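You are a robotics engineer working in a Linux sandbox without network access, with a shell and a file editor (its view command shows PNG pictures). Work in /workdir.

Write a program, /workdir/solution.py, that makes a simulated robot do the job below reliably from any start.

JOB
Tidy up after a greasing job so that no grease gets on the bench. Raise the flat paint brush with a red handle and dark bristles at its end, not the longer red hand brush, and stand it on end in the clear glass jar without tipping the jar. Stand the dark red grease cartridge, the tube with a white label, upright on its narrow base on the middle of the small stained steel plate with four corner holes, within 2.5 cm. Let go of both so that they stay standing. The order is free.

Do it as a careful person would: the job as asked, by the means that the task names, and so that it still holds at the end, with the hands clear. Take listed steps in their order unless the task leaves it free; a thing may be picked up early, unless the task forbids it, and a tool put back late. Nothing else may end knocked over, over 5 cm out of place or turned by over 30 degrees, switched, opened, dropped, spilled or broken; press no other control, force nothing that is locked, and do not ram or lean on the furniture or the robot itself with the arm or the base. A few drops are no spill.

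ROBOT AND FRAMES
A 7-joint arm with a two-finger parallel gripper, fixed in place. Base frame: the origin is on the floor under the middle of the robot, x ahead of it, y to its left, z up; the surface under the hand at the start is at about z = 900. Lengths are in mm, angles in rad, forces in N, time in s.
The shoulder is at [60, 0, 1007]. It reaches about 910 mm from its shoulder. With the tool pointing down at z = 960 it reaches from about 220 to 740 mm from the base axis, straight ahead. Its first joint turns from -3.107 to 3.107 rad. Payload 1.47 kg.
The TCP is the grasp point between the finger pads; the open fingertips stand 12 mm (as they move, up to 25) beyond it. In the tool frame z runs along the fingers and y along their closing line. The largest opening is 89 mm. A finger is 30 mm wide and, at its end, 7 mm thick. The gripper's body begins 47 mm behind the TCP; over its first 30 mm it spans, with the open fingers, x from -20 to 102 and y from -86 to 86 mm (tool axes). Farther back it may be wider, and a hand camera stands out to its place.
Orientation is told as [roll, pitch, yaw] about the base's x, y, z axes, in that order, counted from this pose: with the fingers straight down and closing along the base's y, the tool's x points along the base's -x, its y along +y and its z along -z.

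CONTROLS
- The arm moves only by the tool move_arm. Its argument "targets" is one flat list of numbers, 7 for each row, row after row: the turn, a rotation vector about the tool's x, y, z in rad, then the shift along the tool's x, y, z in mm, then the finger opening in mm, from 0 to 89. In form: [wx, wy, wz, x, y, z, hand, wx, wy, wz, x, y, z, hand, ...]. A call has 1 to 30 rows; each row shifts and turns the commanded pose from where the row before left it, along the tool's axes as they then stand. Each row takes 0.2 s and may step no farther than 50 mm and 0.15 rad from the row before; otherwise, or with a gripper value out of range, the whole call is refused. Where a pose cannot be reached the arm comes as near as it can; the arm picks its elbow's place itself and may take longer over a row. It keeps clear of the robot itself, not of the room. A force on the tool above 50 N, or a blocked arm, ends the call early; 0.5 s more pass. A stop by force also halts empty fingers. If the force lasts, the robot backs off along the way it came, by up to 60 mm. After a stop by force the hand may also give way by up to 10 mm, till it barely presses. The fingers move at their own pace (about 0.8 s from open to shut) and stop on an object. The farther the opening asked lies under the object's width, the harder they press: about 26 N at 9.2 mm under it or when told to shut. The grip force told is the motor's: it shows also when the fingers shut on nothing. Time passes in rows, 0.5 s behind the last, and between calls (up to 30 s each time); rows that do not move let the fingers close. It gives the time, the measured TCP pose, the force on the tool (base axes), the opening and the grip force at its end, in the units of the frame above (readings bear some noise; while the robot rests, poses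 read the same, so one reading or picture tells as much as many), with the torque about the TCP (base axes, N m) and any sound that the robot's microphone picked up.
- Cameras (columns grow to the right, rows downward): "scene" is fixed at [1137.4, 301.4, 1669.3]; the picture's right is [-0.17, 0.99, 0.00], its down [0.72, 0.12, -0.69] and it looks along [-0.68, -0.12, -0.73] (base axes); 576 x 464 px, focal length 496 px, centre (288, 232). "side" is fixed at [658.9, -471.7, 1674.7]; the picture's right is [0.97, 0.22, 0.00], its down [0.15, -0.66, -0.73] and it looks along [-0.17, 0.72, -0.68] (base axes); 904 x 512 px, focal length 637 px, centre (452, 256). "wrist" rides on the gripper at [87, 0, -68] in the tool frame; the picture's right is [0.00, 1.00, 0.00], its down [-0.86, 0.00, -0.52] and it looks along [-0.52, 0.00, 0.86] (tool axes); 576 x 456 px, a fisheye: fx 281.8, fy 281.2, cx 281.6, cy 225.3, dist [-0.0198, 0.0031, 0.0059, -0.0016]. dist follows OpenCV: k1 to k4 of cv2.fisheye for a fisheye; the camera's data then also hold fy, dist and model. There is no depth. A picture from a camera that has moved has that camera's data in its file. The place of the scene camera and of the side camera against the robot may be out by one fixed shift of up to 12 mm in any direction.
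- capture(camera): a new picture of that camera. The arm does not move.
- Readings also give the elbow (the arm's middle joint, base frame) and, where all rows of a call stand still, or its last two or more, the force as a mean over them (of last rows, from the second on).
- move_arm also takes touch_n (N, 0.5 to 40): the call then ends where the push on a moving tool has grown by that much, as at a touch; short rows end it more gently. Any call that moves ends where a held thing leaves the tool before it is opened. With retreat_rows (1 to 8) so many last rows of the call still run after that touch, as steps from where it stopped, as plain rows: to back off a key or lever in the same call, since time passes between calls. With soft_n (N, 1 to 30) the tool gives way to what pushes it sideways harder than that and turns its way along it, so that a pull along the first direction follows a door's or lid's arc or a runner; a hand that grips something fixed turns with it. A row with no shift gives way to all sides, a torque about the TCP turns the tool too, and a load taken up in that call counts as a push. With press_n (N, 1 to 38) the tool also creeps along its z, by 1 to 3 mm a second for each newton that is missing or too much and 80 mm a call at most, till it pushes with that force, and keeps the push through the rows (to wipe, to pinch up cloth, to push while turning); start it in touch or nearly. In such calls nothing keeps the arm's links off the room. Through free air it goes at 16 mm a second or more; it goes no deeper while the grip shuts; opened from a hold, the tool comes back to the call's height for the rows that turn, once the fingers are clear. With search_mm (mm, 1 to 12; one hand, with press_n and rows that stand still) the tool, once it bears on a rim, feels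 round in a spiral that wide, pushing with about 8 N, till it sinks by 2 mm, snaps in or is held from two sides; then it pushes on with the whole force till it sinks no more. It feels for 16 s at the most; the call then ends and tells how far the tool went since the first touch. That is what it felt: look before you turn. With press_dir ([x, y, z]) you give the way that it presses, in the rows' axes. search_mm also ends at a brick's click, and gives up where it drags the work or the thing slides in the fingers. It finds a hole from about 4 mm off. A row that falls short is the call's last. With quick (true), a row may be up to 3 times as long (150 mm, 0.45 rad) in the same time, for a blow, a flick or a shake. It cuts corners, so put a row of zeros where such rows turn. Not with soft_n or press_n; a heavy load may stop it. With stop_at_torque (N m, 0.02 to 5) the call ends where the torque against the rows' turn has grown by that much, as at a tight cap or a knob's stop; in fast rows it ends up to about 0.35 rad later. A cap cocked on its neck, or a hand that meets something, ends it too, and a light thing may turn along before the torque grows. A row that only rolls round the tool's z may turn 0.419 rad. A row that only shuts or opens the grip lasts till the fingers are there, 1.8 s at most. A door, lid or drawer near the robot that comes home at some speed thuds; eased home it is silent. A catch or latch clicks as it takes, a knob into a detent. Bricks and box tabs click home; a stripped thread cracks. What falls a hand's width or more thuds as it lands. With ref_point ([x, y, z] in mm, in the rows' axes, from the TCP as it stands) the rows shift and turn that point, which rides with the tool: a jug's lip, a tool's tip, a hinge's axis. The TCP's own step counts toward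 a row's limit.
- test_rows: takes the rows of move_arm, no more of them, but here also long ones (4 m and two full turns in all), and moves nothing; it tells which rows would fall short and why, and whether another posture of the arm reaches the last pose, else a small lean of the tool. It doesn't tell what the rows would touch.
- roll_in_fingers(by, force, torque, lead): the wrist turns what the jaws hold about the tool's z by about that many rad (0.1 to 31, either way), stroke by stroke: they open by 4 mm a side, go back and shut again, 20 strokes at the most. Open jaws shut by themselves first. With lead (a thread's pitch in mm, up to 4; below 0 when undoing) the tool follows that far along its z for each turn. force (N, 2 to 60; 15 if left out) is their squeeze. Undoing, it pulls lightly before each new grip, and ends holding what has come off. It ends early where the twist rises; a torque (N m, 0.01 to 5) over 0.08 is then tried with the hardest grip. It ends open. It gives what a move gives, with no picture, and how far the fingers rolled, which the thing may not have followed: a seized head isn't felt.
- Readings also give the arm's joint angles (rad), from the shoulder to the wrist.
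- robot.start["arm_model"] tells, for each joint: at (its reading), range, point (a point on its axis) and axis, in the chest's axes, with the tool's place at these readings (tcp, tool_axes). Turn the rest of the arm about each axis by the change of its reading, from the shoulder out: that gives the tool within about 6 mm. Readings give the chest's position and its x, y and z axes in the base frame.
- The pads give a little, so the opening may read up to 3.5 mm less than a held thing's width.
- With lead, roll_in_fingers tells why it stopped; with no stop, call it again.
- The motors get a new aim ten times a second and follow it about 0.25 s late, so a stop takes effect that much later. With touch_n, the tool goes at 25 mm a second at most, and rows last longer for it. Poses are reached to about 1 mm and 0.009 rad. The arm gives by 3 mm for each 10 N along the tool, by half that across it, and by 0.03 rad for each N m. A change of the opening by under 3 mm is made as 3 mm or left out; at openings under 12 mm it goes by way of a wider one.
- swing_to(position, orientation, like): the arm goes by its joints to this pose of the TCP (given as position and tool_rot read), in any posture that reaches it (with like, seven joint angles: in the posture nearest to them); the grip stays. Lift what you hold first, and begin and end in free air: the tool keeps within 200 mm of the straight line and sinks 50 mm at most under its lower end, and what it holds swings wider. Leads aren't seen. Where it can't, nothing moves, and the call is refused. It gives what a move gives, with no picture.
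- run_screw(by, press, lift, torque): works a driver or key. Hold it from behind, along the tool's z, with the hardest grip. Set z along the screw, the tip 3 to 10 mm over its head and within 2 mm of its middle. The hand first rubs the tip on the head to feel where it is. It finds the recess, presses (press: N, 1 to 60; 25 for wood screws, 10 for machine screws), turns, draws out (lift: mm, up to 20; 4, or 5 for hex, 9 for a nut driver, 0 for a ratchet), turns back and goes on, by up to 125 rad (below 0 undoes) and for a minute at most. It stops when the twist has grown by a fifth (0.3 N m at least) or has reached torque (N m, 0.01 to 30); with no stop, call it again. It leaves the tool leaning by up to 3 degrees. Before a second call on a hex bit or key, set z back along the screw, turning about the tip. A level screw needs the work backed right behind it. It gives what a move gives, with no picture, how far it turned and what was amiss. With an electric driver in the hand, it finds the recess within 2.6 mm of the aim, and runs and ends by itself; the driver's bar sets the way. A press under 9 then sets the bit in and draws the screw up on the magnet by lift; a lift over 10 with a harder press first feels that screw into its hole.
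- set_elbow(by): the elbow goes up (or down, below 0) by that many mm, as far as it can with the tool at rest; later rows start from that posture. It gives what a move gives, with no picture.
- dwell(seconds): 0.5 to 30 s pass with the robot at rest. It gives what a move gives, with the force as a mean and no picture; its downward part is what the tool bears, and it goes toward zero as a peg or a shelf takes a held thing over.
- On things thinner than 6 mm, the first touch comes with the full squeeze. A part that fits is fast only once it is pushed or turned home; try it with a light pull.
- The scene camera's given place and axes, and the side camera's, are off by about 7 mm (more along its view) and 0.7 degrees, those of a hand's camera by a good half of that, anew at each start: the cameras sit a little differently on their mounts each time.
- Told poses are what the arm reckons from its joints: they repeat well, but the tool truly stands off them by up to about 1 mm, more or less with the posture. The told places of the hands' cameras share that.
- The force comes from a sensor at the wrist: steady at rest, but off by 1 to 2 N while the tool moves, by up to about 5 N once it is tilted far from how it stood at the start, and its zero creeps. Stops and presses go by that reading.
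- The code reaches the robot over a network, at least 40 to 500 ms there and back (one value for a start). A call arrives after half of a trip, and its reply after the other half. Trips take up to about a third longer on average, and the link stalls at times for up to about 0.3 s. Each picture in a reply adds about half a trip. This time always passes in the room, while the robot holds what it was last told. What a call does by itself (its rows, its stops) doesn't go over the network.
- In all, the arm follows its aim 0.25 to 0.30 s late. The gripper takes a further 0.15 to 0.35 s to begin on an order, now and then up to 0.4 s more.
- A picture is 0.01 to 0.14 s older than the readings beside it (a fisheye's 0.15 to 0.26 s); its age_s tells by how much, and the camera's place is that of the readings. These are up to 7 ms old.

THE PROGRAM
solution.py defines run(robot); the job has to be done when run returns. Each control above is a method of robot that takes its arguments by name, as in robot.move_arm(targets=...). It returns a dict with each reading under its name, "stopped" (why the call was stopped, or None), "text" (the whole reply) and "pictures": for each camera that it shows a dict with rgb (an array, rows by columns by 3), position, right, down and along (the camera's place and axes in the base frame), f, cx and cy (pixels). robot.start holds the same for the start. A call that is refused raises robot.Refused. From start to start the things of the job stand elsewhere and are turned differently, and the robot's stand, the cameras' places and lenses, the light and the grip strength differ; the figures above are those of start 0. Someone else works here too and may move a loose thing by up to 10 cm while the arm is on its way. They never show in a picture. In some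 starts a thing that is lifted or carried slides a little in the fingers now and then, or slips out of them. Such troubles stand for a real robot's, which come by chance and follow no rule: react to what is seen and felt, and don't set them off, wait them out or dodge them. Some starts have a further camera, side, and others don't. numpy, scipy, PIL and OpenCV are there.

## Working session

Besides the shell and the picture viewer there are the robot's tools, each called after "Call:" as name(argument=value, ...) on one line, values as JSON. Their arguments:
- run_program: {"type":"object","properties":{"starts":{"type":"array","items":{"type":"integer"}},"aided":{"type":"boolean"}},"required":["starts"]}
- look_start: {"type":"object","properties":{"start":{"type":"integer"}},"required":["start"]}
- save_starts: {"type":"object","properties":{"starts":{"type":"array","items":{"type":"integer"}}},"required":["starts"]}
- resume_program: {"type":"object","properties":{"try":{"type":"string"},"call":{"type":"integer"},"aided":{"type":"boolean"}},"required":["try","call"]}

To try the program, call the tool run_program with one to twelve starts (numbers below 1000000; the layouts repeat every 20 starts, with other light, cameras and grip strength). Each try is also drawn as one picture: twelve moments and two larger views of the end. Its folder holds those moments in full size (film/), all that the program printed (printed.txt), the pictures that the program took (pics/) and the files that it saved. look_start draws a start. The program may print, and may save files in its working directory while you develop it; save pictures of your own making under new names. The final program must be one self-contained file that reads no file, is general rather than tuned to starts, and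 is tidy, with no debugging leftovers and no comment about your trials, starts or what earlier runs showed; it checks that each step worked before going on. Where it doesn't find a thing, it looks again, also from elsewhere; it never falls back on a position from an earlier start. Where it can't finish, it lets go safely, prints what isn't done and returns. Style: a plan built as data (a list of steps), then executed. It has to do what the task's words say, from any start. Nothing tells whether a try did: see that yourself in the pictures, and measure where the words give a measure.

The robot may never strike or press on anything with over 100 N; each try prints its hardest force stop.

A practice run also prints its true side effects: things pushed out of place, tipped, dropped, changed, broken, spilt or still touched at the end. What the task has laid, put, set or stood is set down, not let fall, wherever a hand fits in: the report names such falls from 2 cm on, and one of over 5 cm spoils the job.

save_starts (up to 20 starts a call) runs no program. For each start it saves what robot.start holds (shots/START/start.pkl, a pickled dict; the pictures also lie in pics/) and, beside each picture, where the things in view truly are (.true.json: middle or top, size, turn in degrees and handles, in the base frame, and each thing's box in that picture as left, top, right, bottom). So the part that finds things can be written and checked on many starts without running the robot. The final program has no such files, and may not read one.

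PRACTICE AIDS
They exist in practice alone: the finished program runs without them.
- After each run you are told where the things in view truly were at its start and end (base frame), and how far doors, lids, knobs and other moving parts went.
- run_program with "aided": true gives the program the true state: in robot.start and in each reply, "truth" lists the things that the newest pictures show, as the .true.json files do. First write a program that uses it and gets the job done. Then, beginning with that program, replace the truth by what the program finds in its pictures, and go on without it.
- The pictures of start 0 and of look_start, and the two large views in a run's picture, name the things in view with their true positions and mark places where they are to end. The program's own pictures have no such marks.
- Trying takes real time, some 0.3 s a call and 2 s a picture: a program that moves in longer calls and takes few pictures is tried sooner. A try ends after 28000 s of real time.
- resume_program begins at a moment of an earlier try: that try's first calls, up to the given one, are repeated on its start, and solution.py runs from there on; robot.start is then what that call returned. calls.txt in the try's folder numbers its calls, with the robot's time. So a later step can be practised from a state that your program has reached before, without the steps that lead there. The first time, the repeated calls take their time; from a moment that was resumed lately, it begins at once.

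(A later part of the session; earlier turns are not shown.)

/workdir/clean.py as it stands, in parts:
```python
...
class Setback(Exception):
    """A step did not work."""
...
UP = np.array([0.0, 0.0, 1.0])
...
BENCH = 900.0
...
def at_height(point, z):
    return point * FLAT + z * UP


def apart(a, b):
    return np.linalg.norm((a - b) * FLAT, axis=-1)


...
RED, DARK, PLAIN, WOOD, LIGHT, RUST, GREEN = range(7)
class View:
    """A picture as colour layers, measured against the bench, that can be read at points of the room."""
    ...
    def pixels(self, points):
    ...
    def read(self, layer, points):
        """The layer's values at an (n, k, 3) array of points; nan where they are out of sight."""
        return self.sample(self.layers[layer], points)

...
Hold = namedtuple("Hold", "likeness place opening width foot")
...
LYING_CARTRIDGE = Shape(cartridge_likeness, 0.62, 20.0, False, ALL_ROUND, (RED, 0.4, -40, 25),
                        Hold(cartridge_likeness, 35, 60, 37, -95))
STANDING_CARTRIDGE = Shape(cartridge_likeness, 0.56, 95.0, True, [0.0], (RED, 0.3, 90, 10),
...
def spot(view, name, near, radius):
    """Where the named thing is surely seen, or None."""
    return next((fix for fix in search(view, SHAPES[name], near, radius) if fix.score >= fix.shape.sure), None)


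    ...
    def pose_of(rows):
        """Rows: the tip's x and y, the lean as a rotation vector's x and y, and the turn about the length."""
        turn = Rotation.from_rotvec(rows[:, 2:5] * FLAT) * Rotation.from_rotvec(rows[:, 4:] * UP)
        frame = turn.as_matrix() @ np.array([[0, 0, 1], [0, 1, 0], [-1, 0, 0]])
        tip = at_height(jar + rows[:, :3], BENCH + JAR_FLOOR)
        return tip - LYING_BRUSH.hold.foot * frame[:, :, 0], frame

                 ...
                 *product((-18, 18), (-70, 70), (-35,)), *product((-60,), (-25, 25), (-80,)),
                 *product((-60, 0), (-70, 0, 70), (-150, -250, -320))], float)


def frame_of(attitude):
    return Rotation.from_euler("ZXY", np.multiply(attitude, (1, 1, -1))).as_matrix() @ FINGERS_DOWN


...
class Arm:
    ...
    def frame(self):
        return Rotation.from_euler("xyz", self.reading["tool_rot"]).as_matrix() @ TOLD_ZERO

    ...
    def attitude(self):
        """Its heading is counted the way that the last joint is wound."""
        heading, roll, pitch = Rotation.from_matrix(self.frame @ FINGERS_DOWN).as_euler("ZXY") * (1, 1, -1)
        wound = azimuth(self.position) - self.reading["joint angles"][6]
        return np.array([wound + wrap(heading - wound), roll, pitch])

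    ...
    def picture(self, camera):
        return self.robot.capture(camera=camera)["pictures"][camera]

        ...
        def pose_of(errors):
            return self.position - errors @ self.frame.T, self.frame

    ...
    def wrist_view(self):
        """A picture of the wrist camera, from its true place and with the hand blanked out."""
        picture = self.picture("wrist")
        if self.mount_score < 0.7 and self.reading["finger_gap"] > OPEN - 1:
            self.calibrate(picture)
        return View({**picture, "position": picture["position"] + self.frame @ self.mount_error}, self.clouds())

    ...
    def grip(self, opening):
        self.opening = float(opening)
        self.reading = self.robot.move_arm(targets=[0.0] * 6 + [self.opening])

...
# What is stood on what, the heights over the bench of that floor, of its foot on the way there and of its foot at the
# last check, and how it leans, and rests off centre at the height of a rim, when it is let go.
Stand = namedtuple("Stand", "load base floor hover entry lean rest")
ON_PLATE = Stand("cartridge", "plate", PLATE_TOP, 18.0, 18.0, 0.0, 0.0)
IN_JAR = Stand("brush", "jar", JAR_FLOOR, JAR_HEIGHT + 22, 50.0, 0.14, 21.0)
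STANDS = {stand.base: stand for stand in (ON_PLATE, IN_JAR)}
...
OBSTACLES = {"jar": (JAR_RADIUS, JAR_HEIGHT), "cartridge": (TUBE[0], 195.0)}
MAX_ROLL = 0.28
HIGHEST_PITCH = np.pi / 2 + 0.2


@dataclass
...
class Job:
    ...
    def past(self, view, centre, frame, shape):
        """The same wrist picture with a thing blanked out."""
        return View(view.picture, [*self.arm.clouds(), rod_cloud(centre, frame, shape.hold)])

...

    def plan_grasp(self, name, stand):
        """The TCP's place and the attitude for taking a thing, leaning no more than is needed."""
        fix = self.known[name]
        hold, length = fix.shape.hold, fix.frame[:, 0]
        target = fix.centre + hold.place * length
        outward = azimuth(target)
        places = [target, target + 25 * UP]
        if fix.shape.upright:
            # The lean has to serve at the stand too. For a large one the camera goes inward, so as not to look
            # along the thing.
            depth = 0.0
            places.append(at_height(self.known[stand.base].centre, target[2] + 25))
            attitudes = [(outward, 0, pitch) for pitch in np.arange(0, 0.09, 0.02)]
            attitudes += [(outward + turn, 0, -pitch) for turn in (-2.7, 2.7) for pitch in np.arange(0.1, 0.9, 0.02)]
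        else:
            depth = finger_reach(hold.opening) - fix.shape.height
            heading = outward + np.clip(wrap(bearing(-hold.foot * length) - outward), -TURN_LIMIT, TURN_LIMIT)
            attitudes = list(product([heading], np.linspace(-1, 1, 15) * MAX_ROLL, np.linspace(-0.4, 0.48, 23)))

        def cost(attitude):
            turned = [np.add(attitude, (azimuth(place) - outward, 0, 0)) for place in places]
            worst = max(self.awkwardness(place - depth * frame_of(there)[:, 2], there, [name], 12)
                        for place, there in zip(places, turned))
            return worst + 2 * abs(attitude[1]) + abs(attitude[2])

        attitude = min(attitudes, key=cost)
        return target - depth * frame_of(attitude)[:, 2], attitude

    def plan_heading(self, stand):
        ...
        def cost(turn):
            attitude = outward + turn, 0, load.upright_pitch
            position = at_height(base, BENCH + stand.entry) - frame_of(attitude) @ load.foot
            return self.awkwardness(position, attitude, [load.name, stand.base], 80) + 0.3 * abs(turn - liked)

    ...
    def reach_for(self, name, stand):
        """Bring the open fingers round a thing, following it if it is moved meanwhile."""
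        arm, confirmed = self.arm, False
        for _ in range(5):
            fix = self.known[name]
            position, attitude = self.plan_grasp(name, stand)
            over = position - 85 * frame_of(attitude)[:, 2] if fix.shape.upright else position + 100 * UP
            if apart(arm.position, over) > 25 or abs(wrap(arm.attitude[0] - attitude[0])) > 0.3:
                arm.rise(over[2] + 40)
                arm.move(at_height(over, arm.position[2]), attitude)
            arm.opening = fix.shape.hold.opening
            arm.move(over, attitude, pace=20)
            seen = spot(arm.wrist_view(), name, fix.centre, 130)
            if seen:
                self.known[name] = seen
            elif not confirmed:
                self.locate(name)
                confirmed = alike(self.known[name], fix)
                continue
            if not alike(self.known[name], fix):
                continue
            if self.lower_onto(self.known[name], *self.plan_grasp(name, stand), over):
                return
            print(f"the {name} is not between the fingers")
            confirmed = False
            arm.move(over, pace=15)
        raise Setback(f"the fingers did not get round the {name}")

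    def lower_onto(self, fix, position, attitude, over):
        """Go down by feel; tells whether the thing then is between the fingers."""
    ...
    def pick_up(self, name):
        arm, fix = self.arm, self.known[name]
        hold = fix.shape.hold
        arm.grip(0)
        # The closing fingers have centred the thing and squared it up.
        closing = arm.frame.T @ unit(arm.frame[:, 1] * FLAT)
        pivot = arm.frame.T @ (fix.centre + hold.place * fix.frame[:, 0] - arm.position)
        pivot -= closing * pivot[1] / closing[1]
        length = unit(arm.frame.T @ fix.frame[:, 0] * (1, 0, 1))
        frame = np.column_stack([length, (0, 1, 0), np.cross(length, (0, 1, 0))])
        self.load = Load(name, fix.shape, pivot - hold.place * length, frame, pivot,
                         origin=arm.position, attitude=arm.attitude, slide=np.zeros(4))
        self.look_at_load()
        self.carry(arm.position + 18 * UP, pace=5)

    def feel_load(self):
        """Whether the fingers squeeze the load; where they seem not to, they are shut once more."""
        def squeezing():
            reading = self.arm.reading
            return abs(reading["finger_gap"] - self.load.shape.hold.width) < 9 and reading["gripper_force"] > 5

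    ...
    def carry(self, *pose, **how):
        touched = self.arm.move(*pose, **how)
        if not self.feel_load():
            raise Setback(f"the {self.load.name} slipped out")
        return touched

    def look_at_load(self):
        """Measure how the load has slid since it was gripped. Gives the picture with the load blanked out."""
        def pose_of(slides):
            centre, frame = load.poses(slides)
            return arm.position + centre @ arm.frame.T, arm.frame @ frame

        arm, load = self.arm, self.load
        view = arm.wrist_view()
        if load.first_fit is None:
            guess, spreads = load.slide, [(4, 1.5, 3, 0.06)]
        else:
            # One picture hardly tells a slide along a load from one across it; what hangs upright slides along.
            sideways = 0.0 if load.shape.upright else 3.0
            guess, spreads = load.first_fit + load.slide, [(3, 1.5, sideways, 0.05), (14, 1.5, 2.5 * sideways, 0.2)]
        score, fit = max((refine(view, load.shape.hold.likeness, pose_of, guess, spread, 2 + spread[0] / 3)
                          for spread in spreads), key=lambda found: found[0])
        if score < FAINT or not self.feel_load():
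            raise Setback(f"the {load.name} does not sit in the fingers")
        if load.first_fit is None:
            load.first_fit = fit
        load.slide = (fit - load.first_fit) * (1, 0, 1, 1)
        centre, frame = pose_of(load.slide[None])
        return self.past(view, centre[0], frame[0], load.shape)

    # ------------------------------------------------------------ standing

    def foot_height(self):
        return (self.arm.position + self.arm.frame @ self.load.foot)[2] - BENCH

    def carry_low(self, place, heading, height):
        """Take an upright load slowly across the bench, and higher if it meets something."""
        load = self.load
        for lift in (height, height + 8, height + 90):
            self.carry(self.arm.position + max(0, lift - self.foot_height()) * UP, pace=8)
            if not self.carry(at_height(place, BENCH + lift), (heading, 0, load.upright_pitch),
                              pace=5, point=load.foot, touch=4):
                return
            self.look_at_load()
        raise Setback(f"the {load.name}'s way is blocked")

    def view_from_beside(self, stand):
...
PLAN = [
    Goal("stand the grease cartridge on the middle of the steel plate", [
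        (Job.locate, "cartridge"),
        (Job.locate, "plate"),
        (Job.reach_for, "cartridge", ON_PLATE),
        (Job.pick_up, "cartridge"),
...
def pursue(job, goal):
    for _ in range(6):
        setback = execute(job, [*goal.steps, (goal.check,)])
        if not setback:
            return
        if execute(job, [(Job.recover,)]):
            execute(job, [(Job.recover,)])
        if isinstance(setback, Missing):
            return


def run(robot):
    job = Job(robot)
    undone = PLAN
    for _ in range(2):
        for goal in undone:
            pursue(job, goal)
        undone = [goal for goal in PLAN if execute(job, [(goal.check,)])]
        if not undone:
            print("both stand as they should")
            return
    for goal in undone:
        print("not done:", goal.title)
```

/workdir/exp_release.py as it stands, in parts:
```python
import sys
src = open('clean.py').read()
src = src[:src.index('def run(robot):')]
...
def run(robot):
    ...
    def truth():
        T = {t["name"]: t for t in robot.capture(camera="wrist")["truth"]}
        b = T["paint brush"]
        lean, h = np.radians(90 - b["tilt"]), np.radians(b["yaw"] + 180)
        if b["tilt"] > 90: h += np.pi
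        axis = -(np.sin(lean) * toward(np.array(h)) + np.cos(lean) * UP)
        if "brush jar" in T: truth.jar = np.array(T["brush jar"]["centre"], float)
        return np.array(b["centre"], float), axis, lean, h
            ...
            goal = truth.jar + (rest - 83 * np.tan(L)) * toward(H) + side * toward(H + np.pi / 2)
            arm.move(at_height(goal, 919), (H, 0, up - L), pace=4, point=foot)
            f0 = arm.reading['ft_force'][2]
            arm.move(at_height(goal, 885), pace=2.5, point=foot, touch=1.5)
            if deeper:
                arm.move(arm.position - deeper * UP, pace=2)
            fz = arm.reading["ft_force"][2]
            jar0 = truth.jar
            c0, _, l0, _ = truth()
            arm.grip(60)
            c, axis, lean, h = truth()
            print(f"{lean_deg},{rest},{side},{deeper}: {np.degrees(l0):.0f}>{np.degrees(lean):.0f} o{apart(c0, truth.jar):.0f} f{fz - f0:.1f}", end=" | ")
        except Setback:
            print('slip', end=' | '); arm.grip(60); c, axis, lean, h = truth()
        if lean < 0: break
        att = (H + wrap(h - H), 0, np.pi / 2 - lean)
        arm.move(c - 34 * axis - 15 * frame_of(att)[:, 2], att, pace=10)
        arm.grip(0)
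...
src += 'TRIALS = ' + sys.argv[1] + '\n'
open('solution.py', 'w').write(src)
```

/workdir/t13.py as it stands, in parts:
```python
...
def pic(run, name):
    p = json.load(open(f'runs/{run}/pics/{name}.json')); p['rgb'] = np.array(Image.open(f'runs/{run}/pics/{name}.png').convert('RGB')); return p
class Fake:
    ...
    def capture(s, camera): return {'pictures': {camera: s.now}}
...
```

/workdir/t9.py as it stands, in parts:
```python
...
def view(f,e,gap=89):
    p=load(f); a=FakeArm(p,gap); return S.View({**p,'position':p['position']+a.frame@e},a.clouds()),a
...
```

```bash
cd /workdir && sed -i 's/if "brush jar" in T: truth.jar = np.array(T\["brush jar"\]\["centre"\], float)/if "brush jar" in T: truth.jar = np.array(T["brush jar"]["centre"], float); truth.tilt = T["brush jar"]["tilt"]/; s/c0, _, l0, _ = truth()/c0, _, l0, _ = truth(); jt = truth.tilt/; s/ f{fz - f0:.1f}"/ j{apart(jar0, truth.jar):.0f} t{jt}"/' exp_release.py && python exp_release.py "[(l, r, s * k, 0) for k in (1, -1) for s in (0, 4) for r in (25, 29) for l in (4, 5.3, 6.6)] + [(l, r, 0, 0) for l in (3, 2) for r in (25, 29)]"
```

```text
(no output)
```

Call:
resume_program(try="028_start128", call=60, aided=true)

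```text
start 128: the program ran to its end; ended at 489 s after 258 calls; force stops 0; side effects: wash jar was pushed out of place; grease brush is still touched; picture: runs/033_start128/film.png
truly, at the start (base frame, mm): paint brush middle [622.0, 167.0, 908.0], turned -28.0 degrees; brush jar middle [471.0, 304.0, 945.0], turned -90.0 degrees; grease cartridge middle [180.0, 763.0, 995.0], turned 81.0 degrees; steel plate middle [283.0, 487.0, 902.0], turned 36.0 degrees
truly, at the end (base frame, mm): paint brush middle [442.0, 403.0, 1011.0], turned 104.0 degrees; brush jar middle [440.0, 411.0, 945.0], turned -92.0 degrees; grease cartridge middle [284.0, 493.0, 1000.0], turned 64.0 degrees; steel plate middle [283.0, 487.0, 902.0], turned 36.0 degrees; hand brush middle [543.0, 486.0, 939.0], turned -45.0 degrees; screwdriver middle [586.0, 554.0, 906.0], turned -73.0 degrees; screwdriver middle [687.0, 407.0, 910.0], turned -100.0 degrees; right board plug middle [689.0, 636.0, 1001.0], turned -45.0 degrees; left board plug middle [671.0, 665.0, 1004.0], turned -45.0 degrees; test key middle [735.0, 297.0, 930.0], slid to -0.0 (shut 0.0, open 2.0); side plug middle [650.0, 668.0, 946.0], turned -45.0 degrees; controller tray middle [697.0, 639.0, 949.0], turned -45.0 degrees; fuse tester middle [756.0, 318.0, 916.0], turned -45.0 degrees; power lead middle [734.0, 652.0, 1025.0]; drive gear middle [321.0, 746.0, 907.0], turned -45.0 degrees; power lead middle [729.0, 674.0, 1018.0]
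truly, parts that move: test key slides from 0 (shut) to 2 (open) mm: -0 at the start, -0 to -0 on the way, -0 at the end
4,25,0,0: 5>6 o25 j0 t0 | 5.3,25,0,0: 5>5 o27 j1 t0 | 6.6,25,0,0: 6>6 o26 j1 t0 | 4,29,0,0: 4>5 o25 j5 t0 | 5.3,29,0,0: 6>6 o27 j4 t0 | 6.6,29,0,0: 5>5 o26 j9 t0 | 4,25,4,0: 4>4 o24 j5 t0 | 5.3,25,4,0: 5>5 o26 j4 t0 | 6.6,25,4,0: 6>7 o26 j4 t0 | 4,29,4,0: 5>5 o25 j7 t0 | 5.3,29,4,0: 5>5 o25 j7 t0 | 6.6,29,4,0: 7>7 o26 j7 t0 | 4,25,0,0: 5>5 o25 j2 t0 | 5.3,25,0,0: 4>4 o24 j4 t0 | 6.6,25,0,0: 7>9 o27 j1 t0 | 4,29,0,0: 5>5 o25 j5 t0 | 5.3,29,0,0: 6>6 o26 j5 t0 | 6.6,29,0,0: 6>6 o25 j6 t0 | 4,25,-4,0: 4>4 o25 j2 t0 | 5.3,25,-4,0: 5>7 o25 j4 t0 | 6.6,25,-4,0: 6>7 o25 j4 t0 | 4,29,-4,0: 2>2 o23 j12 t0 | 5.3,29,-4,0: 6>6 o26 j5 t0 | 6.6,29,-4,0: 7>7 o26 j5 t0 | 3,25,0,0: 3>3 o23 j3 t0 | 3,29,0,0: 0>-16 o23 j10 t0 |
```

```bash
cd /workdir && cp clean.py v3.py && python - <<'EOF'
s = open('clean.py').read()
def rep(a, b=''):
    global s
    assert s.count(a) == 1, (a, s.count(a))
    s = s.replace(a, b)
rep('JAR_HEIGHT + 22, 50.0, 0.14, 21.0)', 'JAR_HEIGHT + 22, 50.0, 0.115, 25.0)')
rep('''# last check, and how it leans, and rests off centre at the height of a rim, when it is let go.
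''', '''# last check, and how it leans, and rests off centre at the height of a rim, when it is let go. The brush keeps its
# footing on the glass only if it leans a little and already touches the rim.
''')
rep('''                 *product((-60, 0), (-70, 0, 70), (-150, -250, -320))], float)
''', '''                 *product((-60, 0), (-70, 0, 70), (-150, -250, -320))], float)
KNUCKLES = np.array(list(product((-25, 0, 25), (-82, -68, -54, 54, 68, 82), (-30, -45, -60))), float)
''')
rep('''MAX_ROLL = 0.28
''', '''MAX_ROLL = 0.28
MAX_SLIDE = 20.0         # an upright load that has slid farther than this is taken anew,
OFF_PLATE = 110.0        # if it is at least this far from the plate's middle
''')
rep('''    def plan_grasp(self, name, stand):
        """The TCP's place and the attitude for taking a thing, leaning no more than is needed."""
''', '''    def plan_grasp(self, name, stand, view=None):
        """The TCP's place and the attitude for taking a thing, leaning no more than is needed.

        view: a wrist picture without the thing. Other red in it, such as the hand brush, is kept clear of."""
''')
rep('''                        for place, there in zip(places, turned))
            return worst''', '''                        for place, there in zip(places, turned))
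            if view and not fix.shape.upright:
                knuckles = target + (KNUCKLES - (0, 0, depth)) @ frame_of(attitude).T
                worst += 0.2 * np.nansum(view.read(RED, knuckles[None]) > 0.7)
            return worst''')
rep('''            seen = spot(arm.wrist_view(), name, fix.centre, 130)
''', '''            view = arm.wrist_view()
            seen = spot(view, name, fix.centre, 130)
''')
rep('''            if self.lower_onto(self.known[name], *self.plan_grasp(name, stand), over):
''', '''            fix = self.known[name]
            around = self.past(view, fix.centre, fix.frame, fix.shape) if seen else None
            if self.lower_onto(fix, *self.plan_grasp(name, stand, around), over):
''')
rep('''    def foot_height(self):
        return (self.arm.position + self.arm.frame @ self.load.foot)[2] - BENCH

    def carry_low(self, place, heading, height):
        """Take an upright load slowly across the bench, and higher if it meets something."""
        load = self.load
        for lift in (height, height + 8, height + 90):
            self.carry(self.arm.position + max(0, lift - self.foot_height()) * UP, pace=8)
            if not self.carry(at_height(place, BENCH + lift), (heading, 0, load.upright_pitch),
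                              pace=5, point=load.foot, touch=4):
                return
            self.look_at_load()
        raise Setback(f"the {load.name}'s way is blocked")
''', '''    def foot_place(self):
        return self.arm.position + self.arm.frame @ self.load.foot

    def foot_height(self):
        return self.foot_place()[2] - BENCH

    def check_depth(self):
        """An upright load that could soon slide out of the fingers is to be put down right here."""
        arm, load = self.arm, self.load
        if load.slide[0] < -MAX_SLIDE and apart(self.foot_place(), self.known["plate"].centre) > OFF_PLATE:
            self.carry(self.foot_place(), (arm.attitude[0], 0, load.upright_pitch), pace=4, point=load.foot)
            load.origin, load.attitude = arm.position - (self.foot_height() + 8) * UP, arm.attitude
            raise Setback(f"the {load.name} has slid too far down the fingers")

    def carry_low(self, place, heading, height):
        """Take an upright load slowly across the bench, and higher if it meets something without having slid."""
        load, lifts = self.load, [height, height + 8, height + 90]
        while lifts:
            self.carry(self.arm.position + max(0, lifts[0] - self.foot_height()) * UP, pace=8)
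            self.check_depth()
            if not self.carry(at_height(place, BENCH + lifts[0]), (heading, 0, load.upright_pitch),
                              pace=5, point=load.foot, touch=4):
                return
            before = load.slide[0]
            self.look_at_load()
            if load.slide[0] > before - 6:
                del lifts[0]
        raise Setback(f"the {load.name}'s way is blocked")
''')
rep('''    for _ in range(6):
        setback''', '''    for _ in range(8):
        setback''')
open('clean.py', 'w').write(s)
EOF
cat > resumed.py <<'EOF'
# writes a practice variant of clean.py for resume_program: fresh pictures, only the goals asked for
import sys
s = open('clean.py').read()
s = s.replace('''def run(robot):
    job = Job(robot)
''', '''def run(robot):
    start = robot.move_arm(targets=[0.0] * 6 + [89.0])
    start["pictures"] = {c: robot.capture(camera=c)["pictures"][c] for c in ("wrist", "scene")}
    robot.start = start
    PLAN[:] = [PLAN[i] for i in %s]
    job = Job(robot)
''' % sys.argv[1])
s = s.replace("        attitude = min(attitudes, key=cost)\n", "        attitude = min(attitudes, key=cost)\n        print('   grasp', np.round(attitude, 2), round(float(cost(attitude)), 2), view is not None)\n")
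open('solution.py', 'w').write(s)
EOF
awk 'length > 120' clean.py; python resumed.py "[0]"
```

```text
(no output)
```

Call:
resume_program(try="028_start127", call=25, aided=false)

```text
start 127: the program ran to its end; ended at 164 s after 41 calls; force stops 0; side effects: hand brush tipped; hand brush was pushed out of place; picture: runs/034_start127/film.png
truly, at the start (base frame, mm): paint brush middle [741.0, -17.0, 908.0], turned 45.0 degrees; brush jar middle [501.0, 181.0, 945.0], turned 122.0 degrees; grease cartridge middle [351.0, 456.0, 995.0], turned 62.0 degrees; steel plate middle [380.0, 306.0, 902.0], turned 162.0 degrees
truly, at the end (base frame, mm): paint brush middle [741.0, -17.0, 908.0], turned 45.0 degrees; brush jar middle [501.0, 181.0, 945.0], turned 122.0 degrees; grease cartridge middle [387.0, 304.0, 1000.0], turned -39.0 degrees; steel plate middle [380.0, 306.0, 902.0], turned 162.0 degrees
truly, parts that move: servo horn turns from -70 (shut) to 70 (open) degrees: 22 at the start, 22 to 22 on the way, 22 at the end; sweep key slides from 0 (shut) to 2 (open) mm: -0 at the start, -0 to -0 on the way, -0 at the end; servo dial turns from 0 (shut) to 120 (open) degrees: 0 at the start, 0 to 0 on the way, 0 at the end; test key slides from 0 (shut) to 2 (open) mm: -0 at the start, -0 to -0 on the way, -0 at the end
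the cartridge is at [406. 477. 920.]
the plate is at [379. 308. 905.]
   grasp [1.29 0.   0.  ] 0.0 False
   grasp [1.29 0.   0.  ] 0.6 True
the cartridge stands 6 mm from the middle of the plate
the cartridge stands 5 mm from the middle of the plate
both stand as they should
```

```bash
cd /workdir && ls runs/034_start127/pics/*.png | xargs -n1 basename | tr '\n' ' '; cat > t14.py <<'EOF'
import numpy as np, cv2, json, glob
from PIL import Image
import clean as C
from t13 import pic
np.set_printoptions(precision=1, suppress=True)
run='028_start127'
V={n:C.View(pic(run,n+'_wrist')) for n in ('034','036','040','046')}
fix=C.spot(V['040'],'cartridge',np.array([406,477,920.]),130); print(fix.centre, fix.frame[:,0])
target=fix.centre+35*fix.frame[:,0]; depth=1.3
out=[]
for roll in (0,-0.28,0.28):
    im=V['040'].picture['rgb'].copy()
    K=target+(C.KNUCKLES-(0,0,depth))@C.frame_of((1.29,roll,0)).T
    red=V['040'].read(C.RED,K[None])[0]
    for p,r in zip(V['040'].pixels(K),red): cv2.circle(im,(int(p[0]),int(p[1])),2,(255,255,0) if r>0.7 else (0,0,255),-1)
    out.append(im[120:420,100:560])
Image.fromarray(np.hstack(out)).save('view/k.png')
# height of the hand brush's handle end: best agreement of the red tip in three views
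g=np.array(np.meshgrid(np.arange(420,560,3),np.arange(400,560,3),np.arange(905,1000,3))).reshape(3,-1).T.astype(float)
ok=np.ones(len(g),bool)
for n in ('034','036','040'):
    ok&=np.concatenate([V[n].read(C.RED,part[:,None])[:,0] for part in np.array_split(g,10)])>0.7
for n in ('009','013','020','024'):
    ok&=np.concatenate([C.View(pic(run,n+'_wrist')).read(C.RED,part[:,None])[:,0] for part in np.array_split(g,10)])>0.7
P=(g[ok]-target)@C.frame_of((1.29,0,0))
for y in range(40,130,10):
    Q=P[(abs(P[:,1])>=y)&(abs(P[:,1])<y+10)]
    if len(Q): print(y,len(Q),Q.min(0),Q.max(0))
EOF
python t14.py
```

```text
035_wrist.png 036_scene.png 039_wrist.png 041_wrist.png 045_wrist.png 050_wrist.png 053_wrist.png 058_wrist.png 060_wrist.png 064_wrist.png 065_scene.png 069_wrist.png 072_wrist.png 080_wrist.png 083_wrist.png [406.1 479.9 920. ] [0.3 1.  0. ]
60 6 [-20.   68.9 -57. ] [-17.2  69.7 -48. ]
70 121 [-27.   70.1 -63. ] [ -8.1  79.6 -33. ]
80 207 [-33.2  80.  -63. ] [ -9.3  89.9 -24. ]
90 236 [-40.2  90.3 -63. ] [-13.4  99.8 -21. ]
100 245 [-46.3 100.2 -63. ] [-17.5 109.7 -21. ]
110 263 [-52.5 110.1 -63. ] [-23.6 119.7 -18. ]
120 274 [-56.6 120.  -63. ] [-29.8 130.  -18. ]
```

View /workdir/view/k.png

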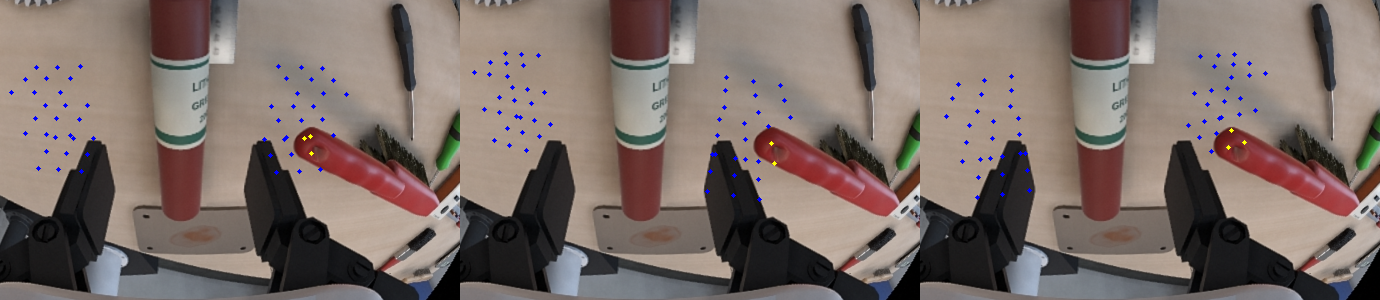

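```bash
cd /workdir && python - <<'EOF'
s = open('clean.py').read()
def rep(a, b=''):
    global s
    assert s.count(a) == 1, (a, s.count(a))
    s = s.replace(a, b)
rep('''KNUCKLES = np.array(list(product((-25, 0, 25), (-82, -68, -54, 54, 68, 82), (-30, -45, -60))), float)
''', '''KNUCKLES = np.array([(x, side * y, -50.0) for x in range(-28, 29, 8) for y in range(46, 83, 6) for side in (-1, 1)])
''')
rep('''                knuckles = target + (KNUCKLES - (0, 0, depth)) @ frame_of(attitude).T
                worst += 0.2 * np.nansum(view.read(RED, knuckles[None]) > 0.7)
''', '''                swept = at_height(target + KNUCKLES @ frame_of(attitude).T, BENCH + HAND_BRUSH_TOP)
                worst += 0.3 * np.sum(view.read(RED, swept[None]) > 0.7)
''')
rep('''MAX_ROLL = 0.28
''', '''HAND_BRUSH_TOP = 72.0
MAX_ROLL = 0.28
''')
rep("Hold(cartridge_likeness, 35, 60, 37, -95)", "Hold(cartridge_likeness, 35, 54, 37, -95)")
open('clean.py', 'w').write(s)
EOF
awk 'length > 120' clean.py; python resumed.py "[0]"
```

```text
(no output)
```

Call:
resume_program(try="028_start127", call=25, aided=false)

```text
start 127: the program ran to its end; ended at 154 s after 38 calls; force stops 0; side effects: none; picture: runs/035_start127/film.png
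truly, at the start (base frame, mm): paint brush middle [741.0, -17.0, 908.0], turned 45.0 degrees; brush jar middle [501.0, 181.0, 945.0], turned 122.0 degrees; grease cartridge middle [351.0, 456.0, 995.0], turned 62.0 degrees; steel plate middle [380.0, 306.0, 902.0], turned 162.0 degrees
truly, at the end (base frame, mm): paint brush middle [741.0, -17.0, 908.0], turned 45.0 degrees; brush jar middle [501.0, 181.0, 945.0], turned 122.0 degrees; grease cartridge middle [384.0, 306.0, 1000.0], turned -20.0 degrees; steel plate middle [380.0, 306.0, 902.0], turned 162.0 degrees; hand brush middle [578.0, 380.0, 939.0], turned -45.0 degrees
truly, parts that move: test key slides from 0 (shut) to 2 (open) mm: -0 at the start, -0 to -0 on the way, -0 at the end; servo horn turns from -70 (shut) to 70 (open) degrees: 22 at the start, 22 to 22 on the way, 22 at the end; sweep key slides from 0 (shut) to 2 (open) mm: -0 at the start, -0 to -0 on the way, -0 at the end
the cartridge is at [409. 478. 920.]
the plate is at [379. 308. 905.]
   grasp [1.29 0.   0.  ] 0.0 False
   grasp [ 1.3  -0.28 -0.28] 0.84 True
the cartridge stands 4 mm from the middle of the plate
the cartridge stands 4 mm from the middle of the plate
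both stand as they should
```

```bash
cd /workdir && python - <<'EOF'
s = open('clean.py').read()
s = s.replace('''        self.carry(arm.position + 18 * UP, pace=5)
''', '''        self.carry(arm.position + 18 * UP, pace=5)
        if not hasattr(self, "once"):
            self.once = True
            for k in range(2):
                arm.grip(46); arm.grip(0)
                if not k: self.carry(arm.position + 18 * UP, pace=5)
''').replace('''def run(robot):
    job = Job(robot)
''', '''def run(robot):
    del PLAN[1]
    job = Job(robot)
''').replace('''        centre, frame = pose_of(load.slide[None])
''', '''        centre, frame = pose_of(load.slide[None])
        print("   slide", load.slide.round(2))
''')
open('solution.py', 'w').write(s)
EOF
```

```text
(no output)
```

Call:
run_program(starts=[27,28,34], aided=true)

```text
start 27: the program ran to its end; ended at 136 s after 62 calls; force stops 0; side effects: none; picture: runs/036_start27/film.png
truly, at the start (base frame, mm): paint brush middle [741.0, -17.0, 908.0], turned 45.0 degrees; brush jar middle [501.0, 181.0, 945.0], turned 122.0 degrees; grease cartridge middle [351.0, 456.0, 995.0], turned 62.0 degrees; steel plate middle [380.0, 306.0, 902.0], turned 162.0 degrees; hand brush middle [578.0, 380.0, 939.0], turned -45.0 degrees
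truly, at the end (base frame, mm): paint brush middle [741.0, -17.0, 908.0], turned 45.0 degrees; brush jar middle [501.0, 181.0, 945.0], turned 122.0 degrees; grease cartridge middle [382.0, 307.0, 1000.0], turned 53.0 degrees; steel plate middle [380.0, 305.0, 902.0], turned 162.0 degrees; hand brush middle [578.0, 380.0, 939.0], turned -45.0 degrees
truly, parts that move: servo horn turns from -70 (shut) to 70 (open) degrees: 22 at the start, 22 to 22 on the way, 22 at the end; sweep key slides from 0 (shut) to 2 (open) mm: -0 at the start, -0 to -0 on the way, -0 at the end; servo dial turns from 0 (shut) to 120 (open) degrees: 0 at the start, 0 to 0 on the way, 0 at the end; test key slides from 0 (shut) to 2 (open) mm: -0 at the start, -0 to -0 on the way, -0 at the end
the cartridge is at [352. 457. 995.]
the plate is at [381. 308. 905.]
   slide [0. 0. 0. 0.]
   slide [-3.809e+01  0.000e+00  0.000e+00 -1.000e-02]
setback: the cartridge has slid too far down the fingers
the cartridge is at [353. 455. 995.]
the plate is at [381. 307. 905.]
   slide [0. 0. 0. 0.]
   slide [-19.15   0.    -0.    -0.  ]
   slide [-30.    -0.    -0.     0.18]
   slide [-29.6  -0.   -0.    0.2]
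the cartridge stands 5 mm from the middle of the plate
the cartridge stands 5 mm from the middle of the plate
both stand as they should

start 28: the program ran to its end; ended at 170 s after 63 calls; force stops 0; side effects: none; picture: runs/036_start28/film.png
truly, at the start (base frame, mm): paint brush middle [622.0, 167.0, 908.0], turned -28.0 degrees; brush jar middle [471.0, 304.0, 945.0], turned -90.0 degrees; grease cartridge middle [180.0, 763.0, 995.0], turned 81.0 degrees; steel plate middle [283.0, 487.0, 902.0], turned 36.0 degrees
truly, at the end (base frame, mm): paint brush middle [622.0, 167.0, 908.0], turned -28.0 degrees; brush jar middle [471.0, 304.0, 945.0], turned -90.0 degrees; grease cartridge middle [284.0, 491.0, 1000.0], turned 64.0 degrees; steel plate middle [283.0, 487.0, 902.0], turned 36.0 degrees; hand brush middle [543.0, 486.0, 939.0], turned -45.0 degrees; screwdriver middle [586.0, 554.0, 906.0], turned -73.0 degrees
truly, parts that move: servo horn turns from -70 (shut) to 70 (open) degrees: 22 at the start, 22 to 22 on the way, 22 at the end; sweep key slides from 0 (shut) to 2 (open) mm: -0 at the start, -0 to -0 on the way, -0 at the end; servo dial turns from 0 (shut) to 120 (open) degrees: 0 at the start, 0 to 0 on the way, 0 at the end; servo tester switch slides from 0 (shut) to 10 (open) mm: 0 at the start, 0 to 0 on the way, 0 at the end; output key slides from 0 (shut) to 2 (open) mm: -0 at the start, -0 to -0 on the way, -0 at the end; supply switch slides from 0 (shut) to 10 (open) mm: -0 at the start, -0 to -0 on the way, -0 at the end; voltage dial turns from 0 (shut) to 120 (open) degrees: 0 at the start, 0 to 0 on the way, 0 at the end
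the cartridge is at [181. 765. 995.]
the plate is at [286. 491. 905.]
   slide [0. 0. 0. 0.]
   slide [-3.601e+01 -0.000e+00 -0.000e+00  1.000e-02]
setback: the cartridge has slid too far down the fingers
the cartridge is at [190. 745. 995.]
the plate is at [286. 491. 905.]
   slide [0. 0. 0. 0.]
   slide [-0.59 -0.   -0.   -0.01]
   slide [-0.82 -0.   -0.    0.  ]
   slide [-0.16 -0.   -0.    0.  ]
the cartridge stands 7 mm from the middle of the plate
the cartridge stands 6 mm from the middle of the plate
both stand as they should

start 34: the program ran to its end; ended at 134 s after 60 calls; force stops 0; side effects: none; picture: runs/036_start34/film.png
truly, at the start (base frame, mm): paint brush middle [682.0, 70.0, 908.0], turned -101.0 degrees; brush jar middle [481.0, 209.0, 945.0], turned 108.0 degrees; grease cartridge middle [85.0, 572.0, 995.0], turned -97.0 degrees; steel plate middle [382.0, 378.0, 902.0], turned 106.0 degrees
truly, at the end (base frame, mm): paint brush middle [682.0, 70.0, 908.0], turned -101.0 degrees; brush jar middle [481.0, 209.0, 945.0], turned 108.0 degrees; grease cartridge middle [382.0, 380.0, 1000.0], turned -139.0 degrees; steel plate middle [382.0, 378.0, 902.0], turned 106.0 degrees; hand brush middle [543.0, 416.0, 939.0], turned -45.0 degrees; test key middle [735.0, 226.0, 930.0], slid to -0.0 (shut 0.0, open 2.0); screwdriver middle [687.0, 336.0, 910.0], turned -100.0 degrees
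truly, parts that move: servo horn turns from -70 (shut) to 70 (open) degrees: 22 at the start, 22 to 22 on the way, 22 at the end; sweep key slides from 0 (shut) to 2 (open) mm: -0 at the start, -0 to -0 on the way, -0 at the end; servo tester switch slides from 0 (shut) to 10 (open) mm: 0 at the start, 0 to 0 on the way, 0 at the end; servo dial turns from 0 (shut) to 120 (open) degrees: 0 at the start, 0 to 0 on the way, 0 at the end; output key slides from 0 (shut) to 2 (open) mm: -0 at the start, -0 to -0 on the way, -0 at the end; supply switch slides from 0 (shut) to 10 (open) mm: -0 at the start, -0 to -0 on the way, -0 at the end; voltage dial turns from 0 (shut) to 120 (open) degrees: 0 at the start, 0 to 0 on the way, 0 at the end; test key slides from 0 (shut) to 2 (open) mm: -0 at the start, -0 to -0 on the way, -0 at the end
the cartridge is at [ 84. 571. 995.]
the plate is at [381. 378. 905.]
   slide [0. 0. 0. 0.]
   slide [-38.49  -0.    -0.    -0.  ]
setback: the cartridge has slid too far down the fingers
the cartridge is at [104. 558. 995.]
the plate is at [382. 381. 905.]
   slide [0. 0. 0. 0.]
   slide [-0.3  0.   0.  -0. ]
   slide [ 0.9 -0.   0.  -0. ]
   slide [-0.75  0.    0.   -0.  ]
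the cartridge stands 3 mm from the middle of the plate
the cartridge stands 3 mm from the middle of the plate
both stand as they should
```

```bash
cd /workdir && cp clean.py solution.py && md5sum solution.py && awk 'length > 120' solution.py | wc -l && diff v3.py solution.py | grep -c '^[<>]'
```

```text
1868478ea8030b9797eeb1db257f06ff  solution.py
0
56
```

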